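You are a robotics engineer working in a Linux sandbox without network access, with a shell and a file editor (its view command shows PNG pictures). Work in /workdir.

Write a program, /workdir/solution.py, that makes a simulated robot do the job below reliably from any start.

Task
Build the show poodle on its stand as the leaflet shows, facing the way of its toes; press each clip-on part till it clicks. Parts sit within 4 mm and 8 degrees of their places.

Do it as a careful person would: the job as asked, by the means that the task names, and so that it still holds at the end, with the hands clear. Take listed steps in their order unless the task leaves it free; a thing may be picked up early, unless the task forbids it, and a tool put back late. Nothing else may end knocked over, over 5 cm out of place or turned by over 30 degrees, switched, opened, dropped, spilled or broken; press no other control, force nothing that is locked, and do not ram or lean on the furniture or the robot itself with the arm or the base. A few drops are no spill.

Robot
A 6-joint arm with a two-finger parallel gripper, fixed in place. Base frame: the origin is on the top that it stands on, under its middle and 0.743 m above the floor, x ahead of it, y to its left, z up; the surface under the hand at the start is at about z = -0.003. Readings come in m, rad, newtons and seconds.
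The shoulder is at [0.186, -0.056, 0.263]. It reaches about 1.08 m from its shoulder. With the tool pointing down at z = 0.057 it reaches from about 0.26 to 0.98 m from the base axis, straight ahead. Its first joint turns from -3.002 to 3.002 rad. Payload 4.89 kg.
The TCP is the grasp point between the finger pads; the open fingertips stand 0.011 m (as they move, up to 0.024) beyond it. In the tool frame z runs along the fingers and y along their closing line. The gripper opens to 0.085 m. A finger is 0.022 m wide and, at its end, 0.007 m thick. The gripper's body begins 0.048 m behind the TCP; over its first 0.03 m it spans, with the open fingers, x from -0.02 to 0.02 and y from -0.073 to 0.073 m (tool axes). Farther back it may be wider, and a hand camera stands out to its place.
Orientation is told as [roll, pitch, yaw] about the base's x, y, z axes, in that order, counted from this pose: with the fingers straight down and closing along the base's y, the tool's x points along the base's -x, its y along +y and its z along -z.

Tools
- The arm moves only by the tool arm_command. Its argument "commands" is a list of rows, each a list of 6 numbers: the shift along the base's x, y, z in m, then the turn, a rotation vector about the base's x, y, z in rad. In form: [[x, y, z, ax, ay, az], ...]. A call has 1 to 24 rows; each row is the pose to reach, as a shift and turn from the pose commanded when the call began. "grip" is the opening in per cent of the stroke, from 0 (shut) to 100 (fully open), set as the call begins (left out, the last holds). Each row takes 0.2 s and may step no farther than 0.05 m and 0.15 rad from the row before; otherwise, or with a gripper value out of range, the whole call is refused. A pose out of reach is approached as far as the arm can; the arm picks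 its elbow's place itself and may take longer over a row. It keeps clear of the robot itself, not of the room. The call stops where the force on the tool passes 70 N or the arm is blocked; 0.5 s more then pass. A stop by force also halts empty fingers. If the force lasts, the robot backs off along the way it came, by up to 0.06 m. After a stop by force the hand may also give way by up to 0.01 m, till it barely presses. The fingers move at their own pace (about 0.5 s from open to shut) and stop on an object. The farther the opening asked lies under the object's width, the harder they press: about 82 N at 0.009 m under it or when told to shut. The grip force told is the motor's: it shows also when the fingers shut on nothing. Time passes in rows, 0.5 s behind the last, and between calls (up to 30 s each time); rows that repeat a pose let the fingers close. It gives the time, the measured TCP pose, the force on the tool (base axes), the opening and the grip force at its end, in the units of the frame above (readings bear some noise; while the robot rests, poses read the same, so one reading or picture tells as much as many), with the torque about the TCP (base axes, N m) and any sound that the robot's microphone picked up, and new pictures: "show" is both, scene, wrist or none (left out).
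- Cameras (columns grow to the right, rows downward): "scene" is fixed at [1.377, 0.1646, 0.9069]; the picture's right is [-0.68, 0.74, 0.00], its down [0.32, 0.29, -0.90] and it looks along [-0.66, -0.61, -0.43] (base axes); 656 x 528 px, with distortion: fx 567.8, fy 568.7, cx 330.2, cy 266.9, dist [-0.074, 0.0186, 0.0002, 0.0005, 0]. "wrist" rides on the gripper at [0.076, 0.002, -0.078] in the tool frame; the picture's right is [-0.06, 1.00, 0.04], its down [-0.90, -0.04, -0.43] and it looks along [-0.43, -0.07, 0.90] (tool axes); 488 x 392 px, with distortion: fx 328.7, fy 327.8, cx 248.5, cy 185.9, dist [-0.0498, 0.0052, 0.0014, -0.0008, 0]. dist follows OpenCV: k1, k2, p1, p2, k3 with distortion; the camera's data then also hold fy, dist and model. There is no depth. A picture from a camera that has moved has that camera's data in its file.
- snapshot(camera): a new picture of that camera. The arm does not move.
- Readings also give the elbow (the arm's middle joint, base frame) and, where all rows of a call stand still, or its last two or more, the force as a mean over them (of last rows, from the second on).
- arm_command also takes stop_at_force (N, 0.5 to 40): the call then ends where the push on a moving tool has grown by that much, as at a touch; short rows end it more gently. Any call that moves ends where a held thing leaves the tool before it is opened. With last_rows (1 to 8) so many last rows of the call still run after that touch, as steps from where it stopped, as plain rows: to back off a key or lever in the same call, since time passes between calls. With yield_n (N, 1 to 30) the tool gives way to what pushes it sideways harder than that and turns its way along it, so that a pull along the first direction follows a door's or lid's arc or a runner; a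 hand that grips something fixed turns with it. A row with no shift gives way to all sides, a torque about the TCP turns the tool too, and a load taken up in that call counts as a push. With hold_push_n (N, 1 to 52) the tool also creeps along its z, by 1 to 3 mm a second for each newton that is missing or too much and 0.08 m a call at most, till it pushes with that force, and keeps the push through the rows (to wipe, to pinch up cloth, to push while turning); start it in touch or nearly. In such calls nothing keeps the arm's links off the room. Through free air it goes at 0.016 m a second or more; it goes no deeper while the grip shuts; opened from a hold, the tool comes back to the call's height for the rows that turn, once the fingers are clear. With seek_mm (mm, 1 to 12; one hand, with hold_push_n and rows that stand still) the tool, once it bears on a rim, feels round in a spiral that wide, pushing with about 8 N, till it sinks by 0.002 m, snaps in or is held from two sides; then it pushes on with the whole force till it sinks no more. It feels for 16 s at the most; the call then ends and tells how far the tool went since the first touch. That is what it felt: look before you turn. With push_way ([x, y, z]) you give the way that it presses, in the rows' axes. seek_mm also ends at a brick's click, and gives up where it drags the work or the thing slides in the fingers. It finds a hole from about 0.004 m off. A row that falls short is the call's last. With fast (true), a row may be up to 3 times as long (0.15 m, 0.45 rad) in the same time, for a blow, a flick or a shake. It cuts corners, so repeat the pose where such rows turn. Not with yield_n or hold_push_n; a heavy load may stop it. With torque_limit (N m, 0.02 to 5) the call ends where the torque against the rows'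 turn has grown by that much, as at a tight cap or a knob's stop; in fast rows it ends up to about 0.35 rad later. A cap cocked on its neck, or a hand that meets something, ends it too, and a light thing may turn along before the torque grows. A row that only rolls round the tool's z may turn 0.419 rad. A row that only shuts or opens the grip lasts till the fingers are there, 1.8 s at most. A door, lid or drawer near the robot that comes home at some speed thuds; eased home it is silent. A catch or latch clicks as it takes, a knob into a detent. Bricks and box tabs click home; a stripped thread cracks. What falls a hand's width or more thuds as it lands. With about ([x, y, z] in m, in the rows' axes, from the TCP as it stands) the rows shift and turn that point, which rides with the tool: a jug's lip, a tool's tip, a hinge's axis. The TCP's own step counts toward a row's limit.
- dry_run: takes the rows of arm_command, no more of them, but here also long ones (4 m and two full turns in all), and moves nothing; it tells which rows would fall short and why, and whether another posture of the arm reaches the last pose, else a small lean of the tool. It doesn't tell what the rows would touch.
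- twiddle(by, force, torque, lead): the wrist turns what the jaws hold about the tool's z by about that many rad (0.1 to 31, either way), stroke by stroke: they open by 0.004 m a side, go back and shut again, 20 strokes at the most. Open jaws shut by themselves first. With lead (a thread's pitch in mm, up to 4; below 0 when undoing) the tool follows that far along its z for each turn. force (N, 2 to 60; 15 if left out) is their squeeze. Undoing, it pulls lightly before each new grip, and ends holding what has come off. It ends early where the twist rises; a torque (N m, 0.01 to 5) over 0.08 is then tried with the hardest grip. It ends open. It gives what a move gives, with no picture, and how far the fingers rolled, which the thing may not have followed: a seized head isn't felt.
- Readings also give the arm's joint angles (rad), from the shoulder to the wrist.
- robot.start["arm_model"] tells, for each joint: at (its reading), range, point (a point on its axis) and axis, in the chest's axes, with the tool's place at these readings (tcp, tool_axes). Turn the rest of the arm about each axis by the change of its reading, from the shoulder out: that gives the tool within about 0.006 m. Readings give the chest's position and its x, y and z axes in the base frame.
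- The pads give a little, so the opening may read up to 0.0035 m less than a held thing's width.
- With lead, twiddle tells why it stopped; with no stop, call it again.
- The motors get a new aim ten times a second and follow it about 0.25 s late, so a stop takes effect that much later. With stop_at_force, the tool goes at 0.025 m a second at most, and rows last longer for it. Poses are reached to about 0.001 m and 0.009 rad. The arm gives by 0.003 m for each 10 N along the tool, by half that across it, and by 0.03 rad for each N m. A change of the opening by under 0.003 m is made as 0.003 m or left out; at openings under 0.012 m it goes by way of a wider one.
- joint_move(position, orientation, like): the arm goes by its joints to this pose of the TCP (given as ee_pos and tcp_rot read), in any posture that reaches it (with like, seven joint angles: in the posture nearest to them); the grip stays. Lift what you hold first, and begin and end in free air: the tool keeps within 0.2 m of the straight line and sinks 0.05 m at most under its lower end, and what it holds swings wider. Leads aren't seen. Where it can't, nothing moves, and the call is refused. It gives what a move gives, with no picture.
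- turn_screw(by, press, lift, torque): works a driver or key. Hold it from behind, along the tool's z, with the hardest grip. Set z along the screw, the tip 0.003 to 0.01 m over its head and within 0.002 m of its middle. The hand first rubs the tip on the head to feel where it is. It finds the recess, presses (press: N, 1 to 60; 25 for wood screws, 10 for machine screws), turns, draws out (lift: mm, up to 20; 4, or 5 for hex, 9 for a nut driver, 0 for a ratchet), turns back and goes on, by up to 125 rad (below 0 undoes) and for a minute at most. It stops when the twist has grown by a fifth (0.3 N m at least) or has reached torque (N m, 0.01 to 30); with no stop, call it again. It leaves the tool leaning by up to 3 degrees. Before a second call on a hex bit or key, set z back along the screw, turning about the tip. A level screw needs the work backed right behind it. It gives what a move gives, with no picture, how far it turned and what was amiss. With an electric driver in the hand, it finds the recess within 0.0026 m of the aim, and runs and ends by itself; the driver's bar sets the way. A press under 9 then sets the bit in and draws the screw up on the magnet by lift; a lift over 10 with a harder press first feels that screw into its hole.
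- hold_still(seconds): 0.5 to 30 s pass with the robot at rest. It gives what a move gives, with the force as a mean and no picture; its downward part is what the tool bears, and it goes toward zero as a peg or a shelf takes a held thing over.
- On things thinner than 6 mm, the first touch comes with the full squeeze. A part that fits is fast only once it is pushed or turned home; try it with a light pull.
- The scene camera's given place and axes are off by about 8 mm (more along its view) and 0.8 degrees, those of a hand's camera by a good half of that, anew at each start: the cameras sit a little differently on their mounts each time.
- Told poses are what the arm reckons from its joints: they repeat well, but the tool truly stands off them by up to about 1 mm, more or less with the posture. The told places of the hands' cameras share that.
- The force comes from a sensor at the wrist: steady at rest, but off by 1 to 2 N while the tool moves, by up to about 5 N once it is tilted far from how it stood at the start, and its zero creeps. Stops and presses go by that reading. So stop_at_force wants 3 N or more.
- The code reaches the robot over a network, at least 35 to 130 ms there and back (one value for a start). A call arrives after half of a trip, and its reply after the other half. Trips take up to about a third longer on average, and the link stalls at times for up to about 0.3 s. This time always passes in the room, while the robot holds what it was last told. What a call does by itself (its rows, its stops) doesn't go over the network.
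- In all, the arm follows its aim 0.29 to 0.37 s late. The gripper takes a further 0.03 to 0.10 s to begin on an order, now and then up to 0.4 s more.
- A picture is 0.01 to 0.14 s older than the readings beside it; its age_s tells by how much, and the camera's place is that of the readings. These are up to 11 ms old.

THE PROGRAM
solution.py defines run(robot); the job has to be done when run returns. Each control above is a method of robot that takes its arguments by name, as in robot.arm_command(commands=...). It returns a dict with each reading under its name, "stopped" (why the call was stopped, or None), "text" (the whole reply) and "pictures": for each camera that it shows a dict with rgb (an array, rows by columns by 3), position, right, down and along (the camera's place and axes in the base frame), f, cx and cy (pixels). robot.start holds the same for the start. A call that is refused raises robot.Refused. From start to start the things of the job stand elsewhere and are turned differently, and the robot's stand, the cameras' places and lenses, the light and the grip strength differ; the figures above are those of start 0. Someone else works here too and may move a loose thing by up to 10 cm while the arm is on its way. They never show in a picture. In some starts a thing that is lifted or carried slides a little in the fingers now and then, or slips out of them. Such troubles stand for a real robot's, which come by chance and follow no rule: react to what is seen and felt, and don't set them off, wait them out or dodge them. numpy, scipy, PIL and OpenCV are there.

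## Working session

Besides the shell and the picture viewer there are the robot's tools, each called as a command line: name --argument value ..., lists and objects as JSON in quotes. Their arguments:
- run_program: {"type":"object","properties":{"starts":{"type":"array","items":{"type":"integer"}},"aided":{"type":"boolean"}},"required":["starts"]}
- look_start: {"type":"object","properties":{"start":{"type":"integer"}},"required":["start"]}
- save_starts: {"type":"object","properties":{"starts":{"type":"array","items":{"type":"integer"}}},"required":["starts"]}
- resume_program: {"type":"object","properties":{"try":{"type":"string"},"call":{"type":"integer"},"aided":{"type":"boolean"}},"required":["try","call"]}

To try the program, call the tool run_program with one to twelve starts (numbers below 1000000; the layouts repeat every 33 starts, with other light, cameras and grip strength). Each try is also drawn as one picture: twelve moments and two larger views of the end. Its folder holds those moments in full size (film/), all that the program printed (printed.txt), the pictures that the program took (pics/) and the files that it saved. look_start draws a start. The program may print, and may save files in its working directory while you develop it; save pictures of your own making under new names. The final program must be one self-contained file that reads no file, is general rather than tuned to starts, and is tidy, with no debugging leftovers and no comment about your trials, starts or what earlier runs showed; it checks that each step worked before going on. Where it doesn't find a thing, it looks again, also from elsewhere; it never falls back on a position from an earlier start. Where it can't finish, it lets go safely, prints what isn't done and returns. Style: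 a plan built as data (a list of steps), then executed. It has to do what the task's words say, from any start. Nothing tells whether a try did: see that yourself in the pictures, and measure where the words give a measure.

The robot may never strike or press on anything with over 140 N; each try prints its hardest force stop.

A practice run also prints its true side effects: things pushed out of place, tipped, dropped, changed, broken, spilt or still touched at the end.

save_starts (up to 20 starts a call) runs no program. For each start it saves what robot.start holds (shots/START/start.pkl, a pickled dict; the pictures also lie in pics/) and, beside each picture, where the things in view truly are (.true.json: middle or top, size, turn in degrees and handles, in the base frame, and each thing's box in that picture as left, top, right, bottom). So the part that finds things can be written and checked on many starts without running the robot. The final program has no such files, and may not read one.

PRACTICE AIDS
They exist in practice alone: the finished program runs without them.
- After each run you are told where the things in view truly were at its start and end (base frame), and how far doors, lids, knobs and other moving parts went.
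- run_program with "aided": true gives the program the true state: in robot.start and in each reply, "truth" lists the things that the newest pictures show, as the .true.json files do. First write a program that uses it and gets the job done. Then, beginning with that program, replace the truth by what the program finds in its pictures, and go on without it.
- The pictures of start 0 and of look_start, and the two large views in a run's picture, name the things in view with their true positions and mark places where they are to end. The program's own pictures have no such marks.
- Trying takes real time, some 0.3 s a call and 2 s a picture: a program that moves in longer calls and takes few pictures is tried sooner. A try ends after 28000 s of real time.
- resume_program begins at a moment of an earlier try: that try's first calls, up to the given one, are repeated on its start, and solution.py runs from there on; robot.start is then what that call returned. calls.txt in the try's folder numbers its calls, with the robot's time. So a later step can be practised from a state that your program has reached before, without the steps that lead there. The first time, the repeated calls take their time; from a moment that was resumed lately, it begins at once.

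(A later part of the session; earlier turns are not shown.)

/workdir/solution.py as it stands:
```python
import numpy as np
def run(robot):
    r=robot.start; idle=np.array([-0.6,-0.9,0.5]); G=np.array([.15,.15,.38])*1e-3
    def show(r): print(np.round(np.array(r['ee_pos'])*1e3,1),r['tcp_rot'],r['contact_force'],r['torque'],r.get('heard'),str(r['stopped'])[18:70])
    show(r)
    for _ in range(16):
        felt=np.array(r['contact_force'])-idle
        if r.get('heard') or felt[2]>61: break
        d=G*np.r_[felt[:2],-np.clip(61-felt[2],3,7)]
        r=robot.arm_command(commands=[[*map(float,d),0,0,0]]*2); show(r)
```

```bash
cd /workdir; ls; ls src dev; wc -l src/*; cat dev/build.sh; diff -r src /tmp/src_057 | head -300
```

```text
dev
pics
runs
shots
solution.py
src
start0
dev:
__pycache__
allgrasp.py
bench_colour.py
bench_survey.py
bencha_0.pkl
bencha_1.pkl
brief.py
build.sh
cramped.py
debug.py
digest.sh
draw.py
ed.py
ends.py
exp_survey.py
fitshape.py
geo.py
handpics.py
hard.py
hooks.py
l20.pkl
leafends.py
lib0.py
load.py
mkstate.py
mont.py
moves.py
places.py
plan.py
rawpics.py
sheet.py
show.py
slips.py
src_exp
t_find.py
things0.py
tr.py
variants.py

src:
00_head.py
10_solids.py
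15_parts.py
20_vision.py
30_mats.py
32_find.py
40_kin.py
42_hand.py
44_room.py
46_arm.py
50_survey.py
60_build.py
   100 src/00_head.py
    46 src/10_solids.py
   165 src/15_parts.py
   229 src/20_vision.py
    63 src/30_mats.py
   302 src/32_find.py
    83 src/40_kin.py
    46 src/42_hand.py
   139 src/44_room.py
   248 src/46_arm.py
   277 src/50_survey.py
   628 src/60_build.py
  2326 total
#!/bin/bash
# usage: build.sh final | build.sh [LAST] [RUN STEP]
cd /workdir
if [ "$1" = final ]; then cat src/*.py > solution.py; exit; fi
R=None; [ -n "$2" ] && R="('$2',$3)" && python3 -c "import pickle;print('resume call',pickle.load(open('runs/$2/state$3.pkl','rb'))['n'])"
(cat src/*.py; echo; echo "LAST=${1:-18}; RESUME=$R"; echo 'HOOKS=r"""'; cat dev/hooks.py $EXTRA; echo '"""'; cat dev/debug.py) > solution.py
python3 -c "import solution"
diff -r src/32_find.py /tmp/src_057/32_find.py
36c36
<     def __init__(self, views, middle, bench, scale):
---
>     def __init__(self, views, middle, bench):
49,50c49,50
<         self.pose = Pose([*centre, bench], turn(EZ * np.radians(angle + 90 * (sides[0] > sides[1]))))
<         self.half = np.array([125, 135]) * MM * scale
---
>         self.pose = Pose([*centre, bench], turn(EZ * np.radians(angle)))
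>         self.half = np.array(sides) / 2
56,62c56
<     def border(self, count, margin=0.0):
<         """So many points on each side, `margin` outside the felt, and their outward normals, in the mat's frame."""
<         normals = np.repeat([EX, EY, -EX, -EY], count, 0)
<         along = np.tile(np.linspace(-1, 1, count), 4)[:, None] * np.cross(EZ, normals)
<         return np.r_[self.half + margin, 0] * (normals + along), normals
< 
<     @property
---
>     @cached_property
64,94c58,60
<         return self.pose(np.vstack([self.border(120, share * self.RIM_WIDTH)[0] + height * EZ
<                                     for share in (0.1, 0.9) for height in (self.FELT, self.RIM)]))
< 
<     def felt_edge(self, view, things, reach):
<         """Where the picture shows the felt to end: points of the border, their normals, and how far out from them."""
<         points, normals = self.border(50)
<         sight = self.pose.inverse()(view.pose.p) - points
<         slant = (sight * normals).sum(1) / sight[:, 2]
<         points[:, 2] = np.where(slant > 0, self.RIM, self.FELT)  # from outside, the rim hides the felt's end
<         steps = np.arange(-reach, reach, 0.25 * MM)
<         pixels = view.project(self.pose(points[:, None] + steps[:, None] * normals[:, None]))
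<         warmth = sample(view.warmth, pixels) * view.sees(pixels) * sample(view.uncovered(things, 2), pixels)
<         felt, wood = warmth[:, :-12], warmth[:, 12:]
<         rise = (wood - felt) * (felt < -0.03) * (wood > 0.06)
<         found = rise.any(1) & (np.abs(slant) < 1) & (length(sight) < 0.4)
<         return points[found], normals[found], steps[6 + rise.argmax(1)][found]
< 
<     def follow(self, views, things):
<         """Measures anew where the mat lies, if enough of its rim shows; gives how it has moved."""
<         before = self.pose
<         for reach in (0.1, 0.04, 0.015, 0.008):
<             edges = [self.felt_edge(view, things, reach) for view in views]
<             points, normals, offsets = (np.concatenate(column) for column in zip(*edges))
<             slopes, step = np.c_[normals[:, :2], np.cross(points, normals)[:, 2]], np.zeros(3)
<             for spread in np.geomspace(reach, 1.5 * MM, 8):
<                 weights = 1 / (1 + ((offsets - slopes @ step) / spread) ** 2) ** 2
<                 step = np.linalg.solve((slopes.T * weights) @ slopes + np.diag([1, 1, 0.02]), (slopes.T * weights) @ offsets)
<             self.pose = self.pose @ Pose(np.r_[step[:2], 0], turn(step[2] * EZ))
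<         if weights.sum() < 20:
<             self.pose = before
<         return self.pose @ before.inverse()
---
>         points = Chart(self.pose.p, 0.25, 2 * MM).points(self.pose.p[2] + self.RIM)
>         points = points[np.abs(self.beyond(points) - self.RIM_WIDTH / 2) <= self.RIM_WIDTH / 2]
>         return np.vstack([points, points[::2] - 5 * MM * EZ])
101c67
<         inside = (self.beyond(points) < -11 * MM) & (np.isfinite(warmth).sum(0) >= 2)
---
>         inside = (self.beyond(points) < -7 * MM) & (np.isfinite(warmth).sum(0) >= 2)
diff -r src/46_arm.py /tmp/src_057/46_arm.py
106,107c106,107
<     def push(self, idle, force, home):
<         """Pushes down to the height `home`, bit by bit, up to this force over the `idle` reading or till it clicks."""
---
>     def push(self, idle, force, lowest):
>         """Pushes straight down, bit by bit, up to this force over the `idle` reading or till it clicks."""
110,112c110,111
<             felt, above = self.force - idle, self.pose.p[2] - home
<             limit = min(force, 69 - 1.6 * above / MM)  # a part that gives way high up strikes its seat
<             if self.clicks > clicks or felt[2] > limit or above < -0.007:
---
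>             felt = self.force - idle
>             if self.clicks > clicks or felt[2] > force or self.pose.p[2] < lowest:
114c113
<             self.shift(self.GIVE * np.r_[felt[:2], -np.clip(limit - felt[2], 3, 7)])
---
>             self.shift(self.GIVE * np.r_[felt[:2], -np.clip(force - felt[2], 3, 7)])
diff -r src/50_survey.py /tmp/src_057/50_survey.py
76c76
<         room.mats = [Mat(views, middle, room.bench, room.scale) for middle in middles]
---
>         room.mats = [Mat(views, middle, room.bench) for middle in middles]
81c81
<         room.mats = [Mat(views, middle, room.bench, room.scale) for middle in middles]
---
>         room.mats = [Mat(views, middle, room.bench) for middle in middles]
129,138d128
<     def follow_mats(self, views):
<         """Notes how the mats have slid, with all that is on them."""
<         room = self.room
<         for mat in room.mats:
<             riders, pegs = [thing for thing in room.loose if mat.beyond(thing.centre) < 0], mat.beyond(room.pegs) < 0
<             move = mat.follow(views, room.things)
<             room.pegs[pegs] = move(room.pegs[pegs])
<             for thing in riders:
<                 thing.pose = move @ thing.pose
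< 
146d135
<                 self.follow_mats(views)
187d175
<             self.follow_mats(views)
diff -r src/60_build.py /tmp/src_057/60_build.py
335,336d334
<             if len(self.failed_grasps) % 2 == 0:  # such tries may push things against the leaflet
<                 self.lookout.measure_leaflet()
470c468
<                 arm.push(idle, CLIP_FORCE if step.kind.clips else SEAT_FORCE, home.p[2])
---
>                 arm.push(idle, CLIP_FORCE if step.kind.clips else SEAT_FORCE, home.p[2] - 0.007)
533c531
<                 self.press_on(thing, max(off[2], 0))
---
>                 self.press_on(thing)
556,558c554,556
<     def press_on(self, thing, above):
<         """Presses on a part that stands so far above its seat, with the fingertips shut round any pin on its top."""
<         arm = self.arm
---
>     def press_on(self, thing):
>         """Presses on a seated part with the fingertips, shut round any pin on its top; tells whether it clicked."""
>         arm, clicks = self.arm, self.arm.clicks
563c561
<             arm.push(idle, CLIP_FORCE, arm.pose.p[2] - 0.005 - above)
---
>             arm.push(idle, CLIP_FORCE, arm.pose.p[2] - 0.012)
566a565
>         return arm.clicks > clicks
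```

```bash
cd /workdir; cat /tmp/d.py; sed -n 1,330p src/60_build.py
```

```text
PART=int(__import__('sys').argv[1])
exec(open('/tmp/h.py').read()); exec(open('/workdir/dev/rawpics.py').read()); cv2.setNumThreads(1)
R=pickle.load(open('/tmp/R.pkl','rb')); Lookout.find_any=lambda s,k:[]
for lay in sorted(R)[PART::2]:
    try:
        b,V,get=replay(R[lay]); o=getstate(R[lay],0).room
    except Exception as e: print(lay,R[lay],'ERR',repr(e)[:80],flush=True); continue
    far=[(t.kind.name,round(min([length(t.centre-u.centre) for u in b.room.loose if u.kind is t.kind]+[1])*1e3)) for t in o.loose]
    print(lay,R[lay],len(b.room.loose),'pegs',len(b.room.pegs),len(o.pegs),[f for f in far if f[1]>2],[round(np.abs(m.beyond(u.pose(np.c_[u.half*[(1,1),(1,-1),(-1,1),(-1,-1)],np.zeros(4)]))+.004).max()*1e3,1) for m,u in zip(b.room.mats,o.mats)],flush=True)
# ----------------------------------------------------------------------------------- building

# A step puts a part on `seat` (mm, in the frame of the part `carrier`). It meets its pin `entry` mm
# above the seat, and is clear of everything `clear` mm above it.
Step = namedtuple("Step", "kind carrier seat entry clear")

PLAN = [
    *[Step(CUFF, STAND, (x, y, 32.5), 49.5, 49.5) for x, y in FEET],
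    *[Step(HIND_LEG, STAND, (x, y, 60.5), 21.5, 21.5) for x, y in FEET[:2]],
    *[Step(FORELEG, STAND, (x, y, 60.5), 21.5, 21.5) for x, y in FEET[2:]],
    Step(BODY, STAND, (0, 0, 122.5), 12.5, 12.5),
    Step(NECK, BODY, (58, 0, 57.5), 58, 58),
    Step(MANE, BODY, (58, 0, 57.5), 42, 58),
    Step(COLLAR, BODY, (58, 0, 79.5), 20, 36),
    Step(HEAD, BODY, (58, 0, 99.5), 16, 16),
    *[Step(EAR, HEAD, (0, y, 2.6), 18, 40) for y in (36, -36)],
    Step(TOPKNOT, HEAD, (0, 0, 39.8), 12.2, 12.2),
    Step(TAIL, BODY, (-68, 0, 57.5), 13, 13),
    Step(POMPOM, TAIL, (0, 0, 36), 11, 11),
]
CARRIERS = {step.carrier for step in PLAN}

# stages: how often the part must be put down before it can be fitted; swivel: how the shutting fingers move it;
# ready: the tool's pose before it closes in.
Grasp = namedtuple("Grasp", "merit tool width stages swivel opening ready", defaults=(None, None))
FIT_SLANT, STAND_SLANT = np.radians([33, 78])  # at most, between the fingers and a part's axis, to fit it or stand it up
CLIP_FORCE, SEAT_FORCE = 61.0, 7.0
MAX_SLIP = 4.5 * MM  # a part that has slid farther in the fingers is put down and taken anew


def jaw_frames(thing):
    """Tool axes for taking the thing, each with the point to take it at and a handicap."""
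    kind, axis = thing.kind, thing.axis
    point = thing.world(kind.grip * EZ)
    if kind.jaws and axis[2] > 0.8:
        lines = [(thing.pose.R @ turn(roll * EX) @ heading(np.radians(jaw)), point, 6 * abs(roll))
                 for jaw in kind.jaws for roll in (0, 0.25, -0.25, 0.5, -0.5)]
    elif kind.jaws:
        ahead = thing.pose.R[:, 0]
        lines = [np.cos(roll) * heading(bearing(ahead) + angle) + np.sin(roll) * EZ
                 for angle in np.arange(24) * np.pi / 12 for roll in (0, 0.2, -0.2, 0.4, -0.4, 0.55, -0.55, 0.7, -0.7)]
        lines = [(line, point, abs(line[2])) for line in lines if abs(line @ ahead) < np.cos(np.radians(kind.jaws[0] - 6))]
    elif abs(axis[2]) > 0.8:
        lines = [(line, point + kind.aside * np.cross(line, axis), 0)
                 for line in (thing.pose.R @ heading(angle) for angle in np.arange(24) * np.pi / 12)]
    else:
        level = unit(np.cross(axis, EZ))
        lines = [(side * turn(roll * axis) @ level, point + offset * MM * axis, 5 * abs(roll) + 0.7 * abs(offset) ** 0.5)
                 for side in (1, -1) for roll in (0, 0.2, -0.2, 0.4, -0.4)
                 for offset in (0, 6, -6, -26, -38, -44) if offset * MM > -0.9 * kind.grip]
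        lines += [(side * axis, thing.centre + offset * MM * level, 2 + 0.3 * abs(offset))
                  for side in (1, -1) for offset in (0, 3.5, -3.5, 7, -7)]
    for line, place, handicap in lines:
        down = -axis if axis[2] > 0.8 else unit(line * line[2] - EZ)
        for pitch in np.radians([0, 12, -12, 20, -20, 25, -25, 31, -31, 38, -38, 46, -46, 53, -53, 61, -61]):
            z = turn(pitch * line) @ unit(down - line * (down @ line))
            yield np.c_[np.cross(line, z), line, z], place, handicap


def grasps(lying, arm, yaw=0.0, height=0.0):
    """Ways to take a thing, the best first: with room round the fingers, and fit to set it upright.

    With `yaw`, the fingers come askew, at this `height` on its axis; unless the thing is soft, they
    turn it by that much as they shut.
    """
    kind, obstacles, found = lying.kind, arm.room.obstacles(lying), []
    pivot = lying.world(height * EZ)
    askew = Pose(pivot, turn(yaw * EZ)) @ Pose(-pivot)
    swivel = Pose() if kind.soft else askew
    thing, faced = lying.at(swivel @ lying.pose), lying.at(askew @ lying.pose)
    cloud, before = thing.cloud, lying.cloud
    if yaw and not kind.soft and thing.contains(obstacles.points, -MM).any():
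        return []
    for R, point, handicap in jaw_frames(faced):
        if yaw and (abs(R[:, 1] @ faced.axis) > 0.5 or length(point - pivot) > 0.01):
            continue
        slant, local = angle_between(R[:, 2], -thing.axis), (cloud - point) @ R
        handicap += (8 * abs(yaw) + 1.5 * angle_between(R[:, 2], -EZ) ** 2 + 3 * min(slant, FIT_SLANT)
                     + 1.5 * min(slant, 1.4) ** 2 + 10 * max(slant - (1.2 if kind.rights_itself else 2), 0))
        for depth in MM * np.array([9, 6, 3.5, 1.5]):
            low, high = pinched(local, depth)
            width = min(high - low, STROKE)
            tool = Pose(point + R[:, 2] * (depth - tip_reach(width)), R)
            effort = arm.effort(tool)
            if effort == np.inf:
                continue
            lift = max(1.2 * MM - obstacles.above(tool, width, obstacles.floor)[0], 0) / max(-R[2, 2], 0.1)
            if lift > 3 * MM or width > STROKE - 0.005 or (kind.jaws and abs(low + high) > 3 * MM):
                continue
            tool, depth = backed_off(tool, lift), depth - lift
            pads, rest = obstacles.above(thing.pose.inverse() @ tool, width + 0.01, lambda points: 0)
            can_stand = pads > 0.5 * MM and rest > 4 * MM and slant < STAND_SLANT
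            stages = 0 if slant < FIT_SLANT and can_stand else 1 if can_stand else 2
            merit = -handicap - 5 * stages - 0.1 * (9 - depth / MM) - 0.4 * max(3.5 - depth / MM, 0) - 0.15 * effort
            found.append(Grasp(merit, tool, width, stages, swivel))
    rated = []
    for grasp in sorted(found, key=lambda grasp: -grasp.merit):
        if len(rated) > 40 and grasp.merit + 8 < max(other.merit for other in rated) - 3:
            break
        shut = obstacles.to_hand(grasp.tool, grasp.width)
        if shut < -4 * MM:
            continue
        back, local = backed_off(grasp.tool, 0.03), grasp.tool.inverse()(before)
        span = 2 * np.abs(pinched(local, tip_reach(grasp.width))).max()
        spare, opening = max((min(arm.clearance(grasp.tool, gap, obstacles), arm.clearance(back, gap, obstacles),
                                  obstacles.to_points(grasp.tool, gap, before), shut, 4 * MM), gap)
                             for gap in np.minimum(span + MM * np.array([16, 10, 6]), STROKE))
        ready = backed_off(grasp.tool, np.clip(tip_reach(opening) - local[:, 2].min(), 0, 0.045) + 0.012)
        if spare > -4 * MM and arm.effort(ready) < np.inf:
            merit = grasp.merit + 2 * spare / MM + 4 * min(spare / MM, 0)
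            rated.append(grasp._replace(merit=merit, opening=opening, ready=ready))
    return sorted(rated, key=lambda grasp: -grasp.merit)


def approaches(thing):
    """Ways for the fingers to come, the plainest first: (yaw, height, the merit that makes it needless)."""
    kind = thing.kind
    yield 0, 0, np.inf
    if abs(thing.axis[2]) < 0.3 and not kind.jaws:
        heights = [kind.grip] + [kind.grip - 0.038] * (kind.grip > 0.045)
        for pace, enough in ((0.25, -9), (0.06, -40)):
            for yaw, side, height in itertools.product(np.arange(pace, 1.3 if kind.soft else 1.1, pace), (1, -1), heights):
                yield side * yaw, height, enough - 8 * yaw


def pushers(places, shift, arm, obstacles, least):
    """Tool poses with the shut fingers' tips at one of the places, that keep `least` room all through the shift."""
    leans = [np.zeros(3)] + [lean * heading(angle) for lean in (0.3, 0.6, 0.75, 0.9) for angle in np.arange(16) * np.pi / 8]
    for place, lean, yaw in itertools.product(places, leans, bearing(shift) + np.arange(4) * np.pi / 2):
        tool = backed_off(Pose(place, turn(lean) @ turn(yaw * EZ) @ TOOL_DOWN), tip_reach(0))
        if arm.effort(backed_off(tool, 0.035)) < np.inf and all(
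                arm.clearance(tool.shifted(share * shift), 0, obstacles) > least for share in (0, 0.3, 0.6, 1.1)):
            yield tool


def shoves(thing, arm):
    """Ways to push a hemmed-in thing into the open with the shut fingers: (first tool pose, shift)."""
    obstacles, cloud = arm.room.obstacles(thing), thing.cloud
    for least, shift in itertools.product((0, -2 * MM), arm.room.escapes(thing, arm.linkage.base)[:12]):
        way = unit(shift)
        along, aside = ((cloud - thing.centre) @ np.c_[way, np.cross(EZ, way)]).T
        behind = np.r_[thing.centre[:2], cloud[:, 2].min()] + way * (along[np.abs(aside) < 0.015].min() - 0.015)
        places = [behind + offset * MM * np.cross(EZ, way) + share * np.ptp(cloud[:, 2]) * EZ
                  for offset in (0, 7, -7) for share in (0.3, 0.65)]
        for tool in itertools.islice(pushers(places, shift, arm, obstacles, least), 1):
            yield tool, shift + 0.005 * way


def leaflet_shoves(thing, arm):
    """Ways to slide the leaflet under 4 cm along itself, away from a thing at its end: (first tool pose, shift)."""
    leaflet = arm.room.leaflet
    place, (half, depth, _) = leaflet.local(thing.centre), leaflet.kind.points.max(0)
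    if 0 < abs(place[0]) - half < 0.1 and 0 < place[1] < depth:
        way = -np.sign(place[0]) * leaflet.pose.R[:, 0]
        corner = leaflet.world((0, 0.03, 0.012)) - (half + 0.02) * way
        for tool in pushers([corner], 0.048 * way, arm, arm.room.obstacles(leaflet), 3 * MM):
            if Obstacles.to_points(tool.shifted(0.006 * way), 0, leaflet.cloud) > 0:
                yield tool, 0.048 * way


def backed_off(tool, distance):
    return tool.shifted(-distance * tool.R[:, 2])


def skew(thing, pose):
    """The angle by which a part is off a pose; a round part may be turned any way about its axis."""
    return length(rotvec_of(thing.pose.R @ pose.R.T)) if thing.kind.jaws else angle_between(thing.axis, pose.R[:, 2])


class Builder:
    """Carries out the steps."""

    def __init__(self, robot):
        self.room = Room()
        self.arm = Arm(robot, self.room)
        self.lookout = Lookout(self.arm, self.room)
        self.failed_grasps, self.laid, self.unclicked = [], [], []
        self.leaflet_slid = False

    def merit(self, thing):
        return next((grasp.merit for grasp in self.best_grasps(thing)), -np.inf)

    def overshadowed(self, steps):
        """A loose part that would be hard to take once the model has grown beside it, or None."""
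        room, stand = self.room, self.room.built[0]
        late = [step.kind for step in steps if step.carrier is not STAND]
        near = [thing for thing in room.loose if thing.kind in late and length(thing.centre - stand.centre) < 0.22]
        for step in steps:
            room.built.append(Thing(step.kind, room.seat(step), room.scale))
        merits = [self.merit(thing) for thing in near]
        room.built = [stand]
        return next((thing for thing, later in zip(near, merits) if later < -10 and self.merit(thing) > later + 3), None)

    def in_the_way(self, thing):
        """A loose neighbour that makes this part hard to take and is easier to take itself, or None."""
        room, loose = self.room, self.room.loose
        near = [other for other in loose if other is not thing and length(other.centre - thing.centre) < 0.15]
        merit = self.merit(thing) if near else 0
        if merit > -15:
            return None
        room.loose = [other for other in loose if other not in near]
        grasp = next(self.best_grasps(thing), None)
        room.loose = loose
        if grasp is None or grasp.merit < merit + 8:
            return None
        touched = (other for other in near if clash(thing.at(grasp.swivel @ thing.pose), other)
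                   or min(Obstacles.to_points(tool, grasp.opening, other.cloud) for tool in (grasp.tool, grasp.ready)) < 4 * MM)
        return next((other for other in touched if self.merit(other) > merit), None)

    def make_room(self, steps):
        """Puts such parts aside while they can still be taken."""
        for _ in range(8):
            try:
                if self.arm.load:
                    self.set_down()
                self.lookout.find_missing()
                thing = self.overshadowed(steps)
                if thing is None:
                    return
                self.pick(thing, self.lookout.measure(thing))
            except Dropped as dropped:
                self.room.missing.append(dropped.thing)
            except Trouble:
                continue

    def carry_out(self, step):
        """Takes a part, stands it up if need be, fits it and checks it; tries again where that goes wrong."""
        arm, reason = self.arm, "it could not be brought to its place"
        self.laid.clear()
        for attempt in range(20):
            clicks = arm.clicks
            try:
                try:
                    if arm.load:
                        self.set_down()
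                    thing, views = self.choose(step.kind)
                    neighbour = self.in_the_way(thing) if attempt % 8 < 4 else None
                    if neighbour:
                        self.pick(neighbour, self.lookout.measure(neighbour))
                        continue
                    self.pick(thing, views, step)
                    thing = self.fit(step)
                except Dropped as dropped:
                    reason, thing = dropped, dropped.thing
                    arm.grip(arm.gap + 0.03)
                    arm.follow([backed_off(arm.pose, 0.05)], 0.01)
                if thing and self.confirm(step, thing, clicks):
                    return
            except Trouble as trouble:
                reason = trouble
        raise Trouble(f"{step.kind.name}: {reason}")

    def choose(self, kind):
        """A loose part of this kind, freshly measured, with its pictures."""
        for _ in range(6):
            self.lookout.find_missing()
            parts = [thing for thing in self.room.loose if thing.kind is kind] or self.lookout.find_any(kind)
            if not parts:
                break
            thing = min(parts, key=self.awkwardness)
            views = self.lookout.measure(thing)
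            if views:
                return thing, views
        raise Lost(f"no {kind.name} was found")

    def awkwardness(self, thing):
        space = self.room.obstacles(thing).tree.query(thing.cloud)[0].min()
        return length(thing.centre) - 10 * min(space, 0.03) - (thing.axis[2] > 0.9) - 10 * thing.centre[2]

    def best_grasps(self, thing, step=None):
        """The grasps in order of merit; those that failed before, or do not suit the step, drop back."""
        options = []
        for yaw, height, enough in approaches(thing):
            if all(grasp.merit < enough for grasp in options):
                options += [grasp._replace(merit=grasp.merit - 10 * sum(
                    length(tool.p - grasp.tool.p) < 5 * MM and np.abs(np.diag(tool.R.T @ grasp.tool.R)).min() > 0.96
                    for tool in self.failed_grasps)) for grasp in grasps(thing, self.arm, yaw, height)[:150]]
        while options:
            options.sort(key=lambda grasp: grasp.merit)
            grasp = options.pop()
            load = thing.at(grasp.tool.inverse() @ thing.pose)
            if step and not grasp.stages and not self.seatings(step, load, grasp.width, 12):
                options.append(grasp._replace(merit=grasp.merit - 5, stages=1))
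            else:
                yield grasp

    def shove(self, ways, force):
        """Pushes with the shut fingers, in the first of these ways that they get to; tells whether there was one."""
        arm = self.arm
        for tool, shift in itertools.islice(ways, 10):
            if arm.travel(backed_off(tool, 0.035), 0):
                reached = arm.feel_to(tool, 0.004, 4)
                if reached:
                    arm.follow([tool.shifted(shift)], 0.004, stop_at_force=force)
                arm.shift(-0.04 * tool.R[:, 2])
                if reached:
                    self.failed_grasps.clear()
                    return True
        return False

    def free(self, thing):
        """Pushes a hemmed-in part into the open or else, once only, the leaflet off it; tells whether it did."""
        if self.shove(shoves(thing, self.arm), 3):
            self.room.lose(thing)
        elif not self.leaflet_slid and self.shove(leaflet_shoves(thing, self.arm), 10):
            self.leaflet_slid = True
            self.lookout.measure_leaflet()
        else:
            return False
        return True

    def pick(self, thing, views, step=None):
        """Takes and lifts a part that has just been measured in these views."""
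        arm = self.arm
        if not views:
            raise Trouble("it has moved")
        if sum(length(tool.p - thing.centre) < 0.05 for tool in self.failed_grasps) > 2 and self.free(thing):
            raise Trouble("it lay too close to something")
        for grasp in itertools.islice(self.best_grasps(thing, step), 60):
            if arm.travel(grasp.ready, grasp.opening):
                break
        else:
            self.free(thing)
            raise Trouble("there is no way to take it")
        view, seen, others = arm.picture(), thing.at(thing.pose), self.room.besides(thing)
        adjust([seen], views + [view], ties(2 * MM, 0.03), others, (4, 2.5, 2))
        if agreement(seen, [view], others) < 0.45:
            raise Trouble("it has moved")
        goal = grasp.tool.shifted(seen.centre - thing.centre)
        thing.pose = seen.pose
```

```bash
cd /workdir; sed -n 330,640p src/60_build.py
```

```text
        thing.pose = seen.pose
        if not self.close_on(thing, grasp, goal):
            self.failed_grasps.append(goal)
            arm.grip(grasp.opening)
            arm.follow([grasp.ready], 0.01)
            if len(self.failed_grasps) % 2 == 0:  # such tries may push things against the leaflet
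                self.lookout.measure_leaflet()
            raise Trouble("the fingers did not get hold of it")
        self.failed_grasps.clear()
        self.room.loose.remove(thing)
        arm.load = thing.at(arm.pose.inverse() @ grasp.swivel @ thing.pose)
        arm.load.nudge(-EY * np.mean(pinched(arm.load.cloud, tip_reach(arm.gap))))
        arm.follow([arm.pose.shifted(0.016 * EZ)], 0.006)
        arm.rise(arm.pose.p[2] + 0.02, 0.015)
        self.check_load()

    def check_load(self, rise=0.0):
        """Measures the held part and gives the picture; if it has slid, the hand rises and the try is given up."""
        view = self.arm.picture()
        if self.lookout.measure_load(view) > MAX_SLIP:
            self.arm.shift(rise * EZ)
            raise Trouble("it slid in the fingers")
        return view

    def close_on(self, thing, grasp, goal):
        """Brings the open fingers round the part and shuts them; tells whether they hold it."""
        arm = self.arm
        if not (arm.feel_to(goal, 0.004, 6) and arm.settle(goal, 0.8 * MM)):
            return False
        if grasp.width < 0.0155 and abs(thing.axis[2]) < 0.3:  # so thin a part wants the tips right down on the ground
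            arm.follow([goal.shifted(-2.5 * MM * EZ)], 0.001, stop_at_force=3)
        arm.grip(grasp.width - 0.011)
        if thing.kind.soft and arm.reading["grasp_force"] < 9:
            arm.grip(grasp.width - 0.0145)
        return -4 < (grasp.width - arm.gap) / MM < (14 if thing.kind.soft else 6) and arm.reading["grasp_force"] > 5

    def let_go(self, opening):
        """Opens the fingers and draws the hand back from the part; gives the part."""
        arm = self.arm
        thing, arm.load = arm.load.at(arm.held.pose), None
        arm.grip(opening)
        arm.follow([backed_off(arm.pose, 0.048)], 0.01)
        return thing

    def placings(self, load, gap, poses, rise):
        """Those of a held part's poses that leave room for the hand: (pose, opening), the best first."""
        arm, obstacles, rated = self.arm, self.room.obstacles(), []
        opening = min(max(gap, np.ptp(pinched(load.cloud, tip_reach(gap)))) + 0.01, STROKE)
        for pose in poses:
            tool = pose @ load.pose.inverse()
            effort = max(arm.effort(tool), arm.effort(tool.shifted(rise * EZ)), arm.effort(backed_off(tool, 0.05)))
            spare = min(obstacles.to_hand(tool, gap), 8 * MM) if effort < np.inf else 0
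            for at in (tool, tool.shifted(rise * EZ), backed_off(tool, 0.025), backed_off(tool, 0.05)):
                if spare > 0:
                    spare = min(spare, arm.clearance(at, opening, obstacles))
            if spare > 0:
                rated.append((spare / MM - 0.4 * effort, pose, opening))
        return [entry[1:] for entry in best_first(rated)]

    def seatings(self, step, load, gap, turns):
        yaws = [0] if step.kind.jaws else np.arange(turns) * 2 * np.pi / turns
        seat = self.room.seat(step) @ Pose(R=np.eye(3) if step.kind.jaws else turn(-EZ * bearing(load.pose.R[1])))
        return self.placings(load, gap, [seat @ Pose(R=turn(yaw * EZ)) for yaw in yaws], step.clear * MM * load.scale + 0.015)

    def resting_poses(self, lean, drop):
        """Free places for the held part with its axis at this lean, `drop` over the ground: (pose, opening)."""
        arm, load = self.arm, self.arm.load
        aslant = abs(float(load.axis[1]))
        for level in [np.cross(load.axis, EY)] * (aslant < 0.97) + [EZ - load.axis[2] * load.axis] * (aslant > 0.2):
            up = np.cos(lean) * load.axis - np.sin(lean) * unit(level) * np.copysign(1, level[2])
            rest = load.at(Pose(R=swing(up, EZ) @ load.pose.R))
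            rest.nudge(-np.r_[rest.centre[:2], rest.cloud[:, 2].min() - drop])
            spots = self.room.free_places(rest, arm.pose.p, arm.linkage.base)
            best = (self.placings(load, arm.gap, poses, 0.025)[:8 if lean or load.kind.jaws else 3] for poses in spots)
            yield from itertools.islice(itertools.chain.from_iterable(best), 10)

    def is_handy(self, thing, leaning):
        """Whether a part put down like this could be taken well again; it is not laid twice the same way."""
        if leaning and thing.kind.tumbles:
            return True
        if leaning and any(length(old.centre - thing.centre) < 0.03 and old.axis @ thing.axis > 0.6 for old in self.laid):
            return False
        return any(grasp.stages <= leaning for grasp in grasps(thing, self.arm)[:1])

    def resting_places(self):
        """Where to put the held part down: as upright as the grasp allows, and where it can be taken well again."""
        load, kind = self.arm.load, self.arm.load.kind
        leans = (0, 15, 25, 32, 37, 44, 52, 65, 75, 85, 100, 120, 150, 180) if kind.rights_itself else kind.leans
        for drop in (0, 0.004, 0.012, 0.03):
            awkward = []
            for lean in np.radians(leans):
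                for pose, opening in self.resting_poses(lean, drop):
                    if self.is_handy(load.at(pose), lean > 0):
                        yield pose, opening
                    else:
                        awkward.append((pose, opening))
            yield from awkward

    def carry_to_rest(self):
        """Brings the held part over a free spot; gives its pose there and the opening to let go with."""
        arm = self.arm
        for pose, opening in itertools.islice(self.resting_places(), 15):
            if arm.travel(pose.shifted(0.025 * EZ) @ arm.load.pose.inverse()):
                return pose, opening
        raise Trouble("there is no place to put it down")

    def set_down(self):
        """Puts the held part on a free spot; if it keeps sliding or landing early, it is let go where it lands."""
        arm, room = self.arm, self.room
        for tries_left in (2, 1, 0):
            pose, opening = self.carry_to_rest()
            above, slip = arm.pose, self.lookout.measure_load(arm.picture())
            if tries_left and MAX_SLIP < slip < np.inf:
                continue
            tool = self.tool_for(pose) if pose.R[2, 2] > 0.99 else pose @ arm.load.pose.inverse()
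            tool = tool if slip <= MAX_SLIP else above.shifted(-0.025 * EZ)
            if arm.feel_to(tool.shifted(4 * MM * EZ), 0.004, 5) or slip == np.inf or not tries_left:
                break
            room.pegs = np.vstack([room.pegs, np.r_[arm.held.centre[:2], room.floor(arm.held.centre)]])
            arm.follow([above.shifted(0.015 * EZ)], 0.01)
        arm.follow([tool.shifted(-1.5 * MM * EZ)], 0.001, stop_at_force=3)
        self.laid += [arm.held] * (not arm.load.kind.rights_itself)
        room.loose.append(self.let_go(opening))

    def tool_for(self, seat):
        """The tool pose that brings the held part to the seat; a round part keeps its turn."""
        held = self.arm.held
        R = seat.R if held.kind.jaws else swing(held.axis, seat.R[:, 2]) @ held.pose.R
        return Pose(seat.p, R) @ self.arm.load.pose.inverse()

    def fit(self, step):
        """Sets the held part on its pin, pushes it home and gives it; None if this grasp does not allow that."""
        arm, clear = self.arm, step.clear * MM * self.room.scale + 0.015
        opening = self.hover(step, clear) if angle_between(arm.load.axis, -EZ) < FIT_SLANT + 0.1 else None
        if opening is None:
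            return None
        for _ in range(3):
            home = self.align(step)
            idle = arm.force
            if self.thread(step, home, idle):
                arm.push(idle, CLIP_FORCE if step.kind.clips else SEAT_FORCE, home.p[2])
                arm.ease(idle)
                return self.let_go(opening)
            arm.follow([arm.pose.shifted((home.p[2] + clear - arm.pose.p[2]) * EZ)], 0.005)
            self.sight()
        raise Trouble("it would not go onto its pin")

    def hover(self, step, height):
        """Brings the held part to this height over its seat; gives the opening to let go with, or None."""
        arm = self.arm
        for looked in (False, True):
            opening = next((opening for pose, opening in self.seatings(step, arm.load, arm.gap, 36)[:8]
                            if arm.travel(pose.shifted(height * EZ) @ arm.load.pose.inverse())), None)
            if opening is None or self.sight() or looked:
                break
            arm.shift(0.04 * EZ)
            self.lookout.find_model()
        return opening

    def sight(self):
        """Measures the held part and the model in one picture; False if the model is hidden or has been moved."""
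        view = self.check_load(0.04)
        return self.lookout.measure_model([view], [self.arm.held])

    def align(self, step):
        """Brings the held part's bore just over its pin, by sight; gives the tool's pose for the seated part."""
        arm, entry = self.arm, step.entry * MM * self.room.scale
        arm.settle(self.tool_for(self.room.seat(step)).shifted((entry + 0.005) * EZ), 0.5 * MM)
        self.sight()
        home = self.tool_for(self.room.seat(step))
        arm.settle(home.shifted((entry + 0.003) * EZ), 0.5 * MM)
        return home

    def thread(self, step, home, idle):
        """Slides the held part down its pin, feeling for the bore if need be; tells whether it is on the pin."""
        arm, entry = self.arm, step.entry * MM * self.room.scale
        if not arm.feel_to(home.shifted((entry - 0.006) * EZ), 0.0015, 6) and arm.pose.p[2] - home.p[2] > entry - 0.0035:
            arm.rest(4, hold_push_n=8, seek_mm=4, push_way=[0, 0, -1])
        for tries_left in (2, 1, 0):
            arm.ease(idle)
            above = arm.pose.p[2] - home.p[2]
            if above < 0.007:
                return True
            if tries_left:
                arm.follow([arm.pose.shifted((0.002 - above) * EZ)], 0.003, stop_at_force=12)
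        self.check_load(entry + 0.03)
        return above < entry - 0.003

    def confirm(self, step, thing, clicks):
        """Looks whether the part that left the hand sits in its place, and presses it if it has not clicked."""
        room = self.room
        room.loose.append(thing)
        for presses_left in (2, 1, 0):
            if length((thing.pose.p - room.seat(step).p)[:2]) > 0.015 or not self.lookout.measure_seated(thing, step):
                room.lose(thing)
                return False
            seat = room.seat(step)
            off = thing.pose.p - seat.p
            if self.arm.clicks > clicks if step.kind.clips else length(off) < 0.003 and skew(thing, seat) < 0.1:
                break
            if not step.kind.clips or length(off[:2]) > 0.004 or angle_between(thing.axis, EZ) > 0.15:
                return False
            if presses_left:
                self.press_on(thing, max(off[2], 0))
        else:
            self.unclicked.append(step.kind.name)
        yaw = bearing(thing.pose.R[:, 0]) if step.kind.jaws else 0
        thing.pose = Pose(thing.pose.p, turn(yaw * EZ)) if step.kind in CARRIERS else seat
        room.loose.remove(thing)
        room.built.append(thing)
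        return True

    def come_down(self, place, yaws, gap, obstacles):
        """Lowers the open fingers round a place of the model, tips level with it; gives the idle force, or None."""
        arm = self.arm
        tools = [place @ Pose(tip_reach(0) * EZ, turn(yaw * EZ) @ TOOL_DOWN) for yaw in yaws]
        rated = [(min(arm.clearance(tool, gap, obstacles), 0.01), tool) for tool in tools]
        for _, tool in best_first((spare - MM * arm.effort(tool), tool) for spare, tool in rated if spare > -MM):
            if arm.travel(tool.shifted(0.05 * EZ), gap):
                idle = arm.force
                arm.settle(tool.shifted(0.03 * EZ), 0.5 * MM)
                if arm.feel_to(tool, 0.004, 6):
                    return idle
                arm.shift(0.04 * EZ)
        return None

    def press_on(self, thing, above):
        """Presses on a part that stands so far above its seat, with the fingertips shut round any pin on its top."""
        arm = self.arm
        top = Pose(thing.world((thing.pieces[0].points[:, 2].max() + 3 * MM) * EZ))
        idle = self.come_down(top, np.arange(16) * np.pi / 8, 0.016, self.room.obstacles(thing))
        if idle is not None:
            arm.grip(0)
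            arm.push(idle, CLIP_FORCE, arm.pose.p[2] - 0.005 - above)
            arm.ease(idle)
            arm.grip(0.016)
            arm.shift(0.04 * EZ)

    def straighten_head(self):
        """Turns the head the way of the toes, by closing the fingers on its muzzle where that belongs."""
        arm, room = self.arm, self.room
        head = room.head[0]
        muzzle = Pose(head.pose.p, room.built[0].pose.R) @ Pose(np.array([46, 0, 10]) * MM * room.scale)
        width = 0.022 * room.scale
        gap = min(width + 0.016 + 2.6 * abs(head.local(muzzle.p)[1]), STROKE)
        if self.come_down(muzzle, (0, np.pi), gap, room.obstacles()) is not None:
            arm.grip(width - 0.005)
            arm.grip(width + 0.016)
            arm.shift(0.06 * EZ)

    def inspect(self):
        """Looks the finished model over and straightens its head; gives what is still amiss."""
        room = self.room
        stand = room.built[0]
        for tries_left in (2, 1, 0):
            views = self.arm.look(stand.world(0.16 * EZ), 0.3, 4, (0.6, 0.9, 1.15), subject=stand)
            if not self.lookout.measure_model(views):
                self.lookout.find_model()
            elif tries_left and angle_between(room.head[0].pose.R[:, 0], stand.pose.R[:, 0]) > np.radians(4):
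                self.straighten_head()
            else:
                break
        places, amiss = {STAND: stand}, [f"the {name} did not click" for name in self.unclicked]
        for step, thing in zip(PLAN, room.built[1:]):
            place = places[step.kind] = thing.at(Pose(places[step.carrier].world(np.array(step.seat) * MM), stand.pose.R))
            if step.kind in (NECK, COLLAR):  # these lie hidden under the head
                continue
            adjust([thing], views, ties(2 * MM, 0.02), room.built)
            gain = agreement(thing, views, room.built) - agreement(place, views, room.besides(thing))
            if gain > 0.2 and (length(thing.centre - place.centre) > 4 * MM or skew(thing, place.pose) > np.radians(8)):
                amiss.append(f"the {step.kind.name} is out of place")
        return amiss

    def withdraw(self):
        """Puts down what the hand holds and takes the hand clear of the bench."""
        arm = self.arm
        with suppress(Trouble):
            if arm.load:
                self.set_down()
        with suppress(Trouble):
            if arm.load:
                arm.follow([arm.pose.shifted(-arm.pose.p[2] * EZ)], 0.005, stop_at_force=5)
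                self.let_go(arm.gap + 0.02)
            arm.rise(Lookout.HEIGHT + 0.08)


def run(robot):
    builder, steps = Builder(robot), list(PLAN)
    try:
        builder.lookout.survey([step.kind for step in steps])
        builder.make_room(steps)
        while steps:
            builder.carry_out(steps[0])
            steps.pop(0)
        amiss = builder.inspect()
    except (Trouble, Lost) as trouble:
        amiss = [str(trouble), "still to be fitted: " + (", ".join(step.kind.name for step in steps) or "nothing")]
    builder.withdraw()
    print("Not done: " + "; ".join(amiss) if amiss else "The poodle is built, and every clip-on part has clicked.")
```

```bash
cd /workdir; cat src/50_survey.py
```

```text
# ------------------------------------------------------------------------------------ looking

class Lookout:
    """Keeps the room's account of things true, by looking with the hand camera."""

    HEIGHT = 0.36  # the TCP stays above this till the things on the bench are known

    def __init__(self, arm, room):
        self.arm, self.room = arm, room

    def from_above(self, target, offset):
        """A picture of the target from high up, as near to this offset from it as the arm gets."""
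        for share in np.linspace(0, 0.8, 9):
            place = target + offset - self.arm.linkage.base * [1, 1, 0]
            sight = (share * (place - 0.55 * unit(place)) - offset) * [1, 1, 0] - (self.HEIGHT + 0.08) * EZ
            tool = self.arm.eye_pose(target, length(sight), bearing(sight), angle_between(sight, -EZ))
            if self.arm.travel(tool.shifted(EZ * max(self.HEIGHT - tool.p[2], 0)), STROKE):
                return [self.arm.picture()]
        return []

    def overviews(self):
        """Looks for the mats and tours them; gives their middles and the pictures each time a tour bears them out."""
        arm, scene = self.arm, Camera()
        views = [View(arm.robot.start["pictures"]["scene"], scene)]
        arm.rise(self.HEIGHT + 0.04)
        ahead = bearing(arm.pose.p)
        for swivel in (0, 0.6, -0.6, 1.2, -1.2, 0.3, -0.3):
            guessed = spot_mats(views)
            if guessed:
                views = self.tour(guessed, swivel / 4)
                middles = spot_mats(views)
                if middles and all(length(np.subtract(guessed, middle)).min() < 0.09 for middle in middles):
                    yield middles, views
            else:
                views += self.from_above(0.7 * heading(ahead + swivel), -0.3 * heading(ahead + swivel))
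                views.append(View(arm.robot.snapshot(camera="scene")["pictures"]["scene"], scene))

    def tour(self, middles, swivel):
        near, far = middles
        middle, along = (near + far) / 2, unit(far - near)
        front = np.cross(EZ, along) * np.sign(np.cross(EZ, along) @ middle)
        leaflet = middle - 0.22 * front
        stations = [(near, -0.2, 0.05), (near, -0.02, 0.22), (near, 0, -0.08), (near, 0.2, 0.03),
                    (leaflet - 0.06 * along, -0.06, 0.28), (leaflet, 0, 0.34), (leaflet + 0.06 * along, 0.06, 0.28),
                    (far, -0.2, 0.22), (far, -0.22, -0.02), (far, 0.03, -0.05), (far, 0.14, -0.28)]
        return [view for target, a, b in stations for view in self.from_above(target, turn(swivel * EZ) @ (a * along + b * front))]

    def survey(self, wanted):
        """Takes stock of the bench; looks again where that does not work out, or a part is lacking."""
        reason = "the mats with the parts were not found"
        for middles, views in self.overviews():
            try:
                self.take_stock(wanted, middles, views)
                break
            except Trouble as trouble:
                reason = trouble
                self.room.forget()
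                self.arm.camera.correction = Pose()
        else:
            raise Lost(reason)
        for kind in (Counter(wanted) - Counter(thing.kind for thing in self.room.loose)).elements():
            with suppress(Trouble):
                self.find_any(kind)

    def take_stock(self, wanted, middles, views):
        """Finds leaflet, stand, mats and the wanted parts, and calibrates the hand camera on them."""
        room = self.room
        balance_white(views, middles)
        room.leaflet = find_leaflet(views, room.bench)
        close = self.find_stand(views, (middles[0] + middles[1]) / 2)
        stand = room.built[0]
        room.bench, room.scale = stand.pose.p[2], stand.scale
        room.leaflet = find_leaflet(views, room.bench)
        for view in views + close:
            view.add_screen(room.leaflet)
        room.mats = [Mat(views, middle, room.bench, room.scale) for middle in middles]
        self.find_parts(wanted, views + close, [Chart(mat.pose.p, 0.33, 2 * MM) for mat in room.mats])
        sure = [thing for thing in room.loose if likeness(thing, best_views(views, thing.centre), room.things) > 0.85]
        adjust([stand] + sure, views + close, ties(0.01, (1e-3, 1e-3, 0.1)), room.loose, (2.5, 2), calibrate=True)
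        room.bench, room.scale = stand.pose.p[2], stand.scale
        room.mats = [Mat(views, middle, room.bench, room.scale) for middle in middles]
        self.note_pegs(views + close, stand.centre, np.inf)

    def measure_leaflet(self):
        """Finds the leaflet anew; where that fails, what was known of it stays."""
        room, leaflet = self.room, self.room.leaflet
        self.from_above(room.mats[0].pose.p, np.zeros(3))
        try:
            room.leaflet = None
            leaflet = find_leaflet(self.tour([mat.pose.p for mat in room.mats], 0), room.bench)
        finally:
            room.leaflet = leaflet

    def find_stand(self, views, middle):
        """Measures the stand from near by, and which way its toes point; gives the new pictures."""
        for _, stand in candidates(STAND, self.room, views, Chart(middle, 0.3, 2 * MM))[:4]:
            stand.pose = Pose(stand.pose.p, turn(EZ * bearing(stand.pose.R[:, 0])))
            self.room.built = [stand]
            close = self.arm.look(stand.centre, 0.29, 5, (0.15, 0.45, 0.7), subject=stand)
            adjust([stand], close, LEVEL, reaches=(16, 12, 8, 5, 3), calibrate=True)
            stand = max(stand, stand.at(stand.pose @ Pose(R=turn(np.pi * EZ))), key=lambda guess: agreement(guess, close))
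            adjust([stand], close + views, LEVEL, reaches=(4, 2.5, 2), calibrate=True)
            if agreement(stand, close) > 0.7:
                self.room.built = [stand]
                return close
            self.arm.camera.correction = Pose()
        raise Trouble("the stand was not found")

    def find_parts(self, wanted, views, charts):
        """Adds to the loose parts those of the wanted kinds that the views show on the charts."""
        room, wanted = self.room, list(wanted)
        for tries, least in ((3, 0.85), (10, 0.7)):
            guesses = [guess for chart in charts for kind in dict.fromkeys(wanted)
                       for guess in candidates(kind, room, views, chart, room.things, tries + 2 * wanted.count(kind))]
            for score, thing in best_first(guesses):
                if score > least and thing.kind in wanted and not any(clash(thing, other) for other in room.things):
                    wanted.remove(thing.kind)
                    room.loose.append(thing)

    def note_pegs(self, views, near, radius):
        """Renews what is known of the mats' pegs round a place; an upright part may hide one."""
        room = self.room
        hidden = [thing.pose.p for thing in room.loose if thing.axis[2] > 0.98 and radius == np.inf]
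        feet = np.vstack([mat.pegs(views, room.things) for mat in room.mats] + hidden)
        shown = seen_values(views, room.pegs + Mat.PEG / 2 * EZ, lambda view: view.uncovered(room.things, 8))
        kept = (length(room.pegs - near) > radius) | (np.nansum(shown, 0) < 2)
        room.pegs = np.vstack([room.pegs[kept], feet[length(feet - near) <= radius]])

    def follow_mats(self, views):
        """Notes how the mats have slid, with all that is on them."""
        room = self.room
        for mat in room.mats:
            riders, pegs = [thing for thing in room.loose if mat.beyond(thing.centre) < 0], mat.beyond(room.pegs) < 0
            move = mat.follow(views, room.things)
            room.pegs[pegs] = move(room.pegs[pegs])
            for thing in riders:
                thing.pose = move @ thing.pose

    def search(self, kind, places):
        """Looks at one place after another till a further part of this kind turns up; gives what it found."""
        room, before = self.room, len(self.room.loose)
        for place in places:
            place = np.r_[place[:2], room.bench]
            views = self.arm.look(place, 0.33, 3, (0.2, 0.45, 0.7))
            if len(views) > 1:
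                self.follow_mats(views)
                self.find_parts([kind], views, [Chart(place, 0.28, 2 * MM)])
            if len(room.loose) > before:
                break
        return room.loose[before:]

    def find_missing(self):
        """Looks round where parts have gone missing."""
        while self.room.missing:
            thing = self.room.missing.pop()
            self.search(thing.kind, [thing.centre])

    def find_any(self, kind):
        """Looks all over the bench for a part of this kind."""
        first, second = (mat.pose.p for mat in self.room.mats)
        aside = 0.35 * np.cross(EZ, second - first)
        places = [first + share * (second - first) + side * aside for side in (0, 1, -1) for share in (0, 0.5, 1, -0.4, 1.4)]
        return self.search(kind, sorted(places, key=lambda place: length(place - self.arm.pose.p)))

    def identify(self, thing, views):
        """The ways in which a loose part may lie near its known place, as (likeness, thing), the best first."""
        room, kind, others = self.room, thing.kind, self.room.besides(thing)
        chart = Chart(thing.centre, kind.radius + 0.04, 1.5 * MM)
        kept = Thing(kind, thing.pose, room.scale)
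        adjust([kept], views, ties(4 * MM, 0.1), others, (8, 5, 3, 2))
        guesses = [(likeness(kept, views, others), kept)]
        guesses += candidates(kind, room, views, chart, others, 2)
        guesses = best_first((score + 0.02 * (guess.axis[2] > 0.9), guess) for score, guess in guesses
                             if not any(clash(guess, other) for other in others))
        if guesses and kind.bead:
            score, best = guesses[0]
            unseen = [(score, turned_to(best, EZ, kind.grip * EZ))] if kind is POMPOM else guesses
            return best_first(by_its_bore(best, views, others)) or unseen
        return guesses

    def measure(self, thing):
        """Measures a loose part from near by; gives the pictures, or None if it is no longer there."""
        room, kind, views = self.room, thing.kind, []
        for count in (2, 2 if kind.bead else 1):
            slants = (0.85, 1.05) if kind.bead and views else (0.35, 0.6, 0.85)
            views += self.arm.look(thing.centre, 0.14 + kind.radius, count, slants, views, thing)
            self.follow_mats(views)
            guesses = self.identify(thing, views) if len(views) > 1 else []
            score, best = guesses[0] if guesses else (0, None)
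            rivals = [other + 0.06 for other, guess in guesses if guess.axis @ best.axis < 0.8 and not kind.reversible]
            if score > max([0.8] + rivals) and kind is not POMPOM:
                break
        if score < 0.6:
            room.lose(thing)
            return None
        thing.pose, thing.scale = best.pose, room.scale
        if kind.reversible and thing.axis[2] < 0:
            thing.nudge(np.zeros(3), np.pi * thing.pose.R[:, 0])
        self.note_pegs(views, thing.centre, kind.radius + 0.025)
        return views

    def measure_load(self, view):
        """Finds how the held part sits in the fingers; gives how far it has slid, or infinity if it can't be made out."""
        arm, tool, before = self.arm, self.arm.pose, self.arm.held
        thing, score = None, 0.25
        swivel, roll = 0.1 if before.kind in (TOPKNOT, POMPOM) else 1.0, 0.05 if before.kind is BODY else 0.01
        stiffness = ties(np.array([3, 0.3, 3]) * MM, swivel * np.array([roll, 0.04, 0.01]), tool.R)
        lever = before.world(before.kind.grip * EZ) - before.centre
        stiffness[:3, 3:] = np.cross(lever, stiffness[:3, :3])
        slips = itertools.product((0, 5, 10, 15, -6), (0, 0.2, -0.2, 0.45, -0.45))
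        for slide, pivot in sorted(slips, key=lambda slip: abs(slip[0]) + 30 * abs(slip[1])):
            guess = arm.held
            guess.nudge(slide * MM * unit(tool.R[:, 1] * tool.R[2, 1] - EZ), swivel * pivot * tool.R[:, 1])
            adjust([guess], [view], stiffness, reaches=(12, 10, 8, 5, 3, 2))
            if agreement(guess, [view]) > score + 0.1:
                thing, score = guess, agreement(guess, [view])
            if score > 0.7:
                break
        if thing is None:
            return np.inf
        # One picture hardly tells the range, so a change of it counts only along with a shift that shows.
        shift, sight = thing.centre - before.centre, unit(thing.centre - view.pose.p)
        limit = 1.5 * length(np.cross(shift, sight))
        thing.nudge(sight * (np.clip(shift @ sight, -limit, limit) - shift @ sight))
        arm.load = thing.at(tool.inverse() @ thing.pose)
        return max(length(thing.centre - before.centre), length(thing.pose.p - before.pose.p))

    def measure_model(self, views, others=()):
        """Follows small shifts of the stand, and turns of the head; False if the stand is not where it was."""
        room = self.room
        model = Group(room.built)
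        adjust([model], views, ties((3 * MM, 3 * MM, 0.01 * MM), (1e-5, 1e-5, 0.05)), others, (8, 5, 3, 2))
        if agreement(model, views, others) < 0.5:
            return False
        model.take_along()
        if room.head:
            head, rest = Group(room.head), [*others, *(thing for thing in room.built if thing not in room.head)]
            guesses = [head.at(head.pose @ Pose(R=turn(yaw * EZ))) for yaw in (0, 0.12, -0.12, 0.3, -0.3)]
            for guess in guesses:
                adjust([guess], views, ties((2 * MM, 2 * MM, 0.01 * MM), (1e-5, 1e-5, 0.1)), rest, (8, 5, 3, 2))
            head.pose = max(guesses, key=lambda guess: agreement(guess, views, rest)).pose
            if agreement(head, views, rest) > 0.55:
                head.take_along()
        return True

    def find_model(self):
        """Finds the stand again where it may have been moved."""
        room, model = self.room, Group(self.room.built)
        views = self.arm.look(model.centre, 0.36, 4, (0.3, 0.6, 0.85))
        guesses = [model] + [model.at(Pose(np.r_[stand.pose.p[:2], room.bench], turn(EZ * bearing(stand.pose.R[:, 0]))))
                             for _, stand in candidates(STAND, room, views, Chart(model.pose.p, 0.3, 2 * MM))]
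        for guess in guesses:
            adjust([guess], views, ties((0.01, 0.01, 0.01 * MM), (1e-5, 1e-5, 0.3)), reaches=(12, 8, 5, 3, 2))
        best = max(guesses, key=lambda guess: agreement(guess, views))
        if agreement(best, views) < 0.55:
            raise Lost("the stand was not found again")
        model.pose = best.pose
        model.take_along()

    def measure_seated(self, thing, step):
        """Measures a part that should be on the step's pin; False if it is not there."""
        views, guesses, others = [], [(0, thing)], self.room.besides(thing)
        for count in (2, 2):
            views += self.arm.look(thing.centre, 0.14 + thing.kind.radius, count, (0.6, 0.85, 1.1), views, thing)
            self.measure_model(views, [thing])
            for lift in np.arange(0, step.entry + 4, 4):
                guess = thing.at(self.room.seat(step).shifted(lift * MM * EZ))
                adjust([guess], views, ties(4 * MM, (0.01, 0.01, 0.1)), others, (6, 4, 2.5, 2))
                guesses = best_first(guesses + [(likeness(guess, views, others), guess)])
                if guesses[0][0] > 0.7:
                    thing.pose = guess.pose
                    return True
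        score, guess = guesses[0]
        thing.pose = guess.pose
        return score > 0.5
```

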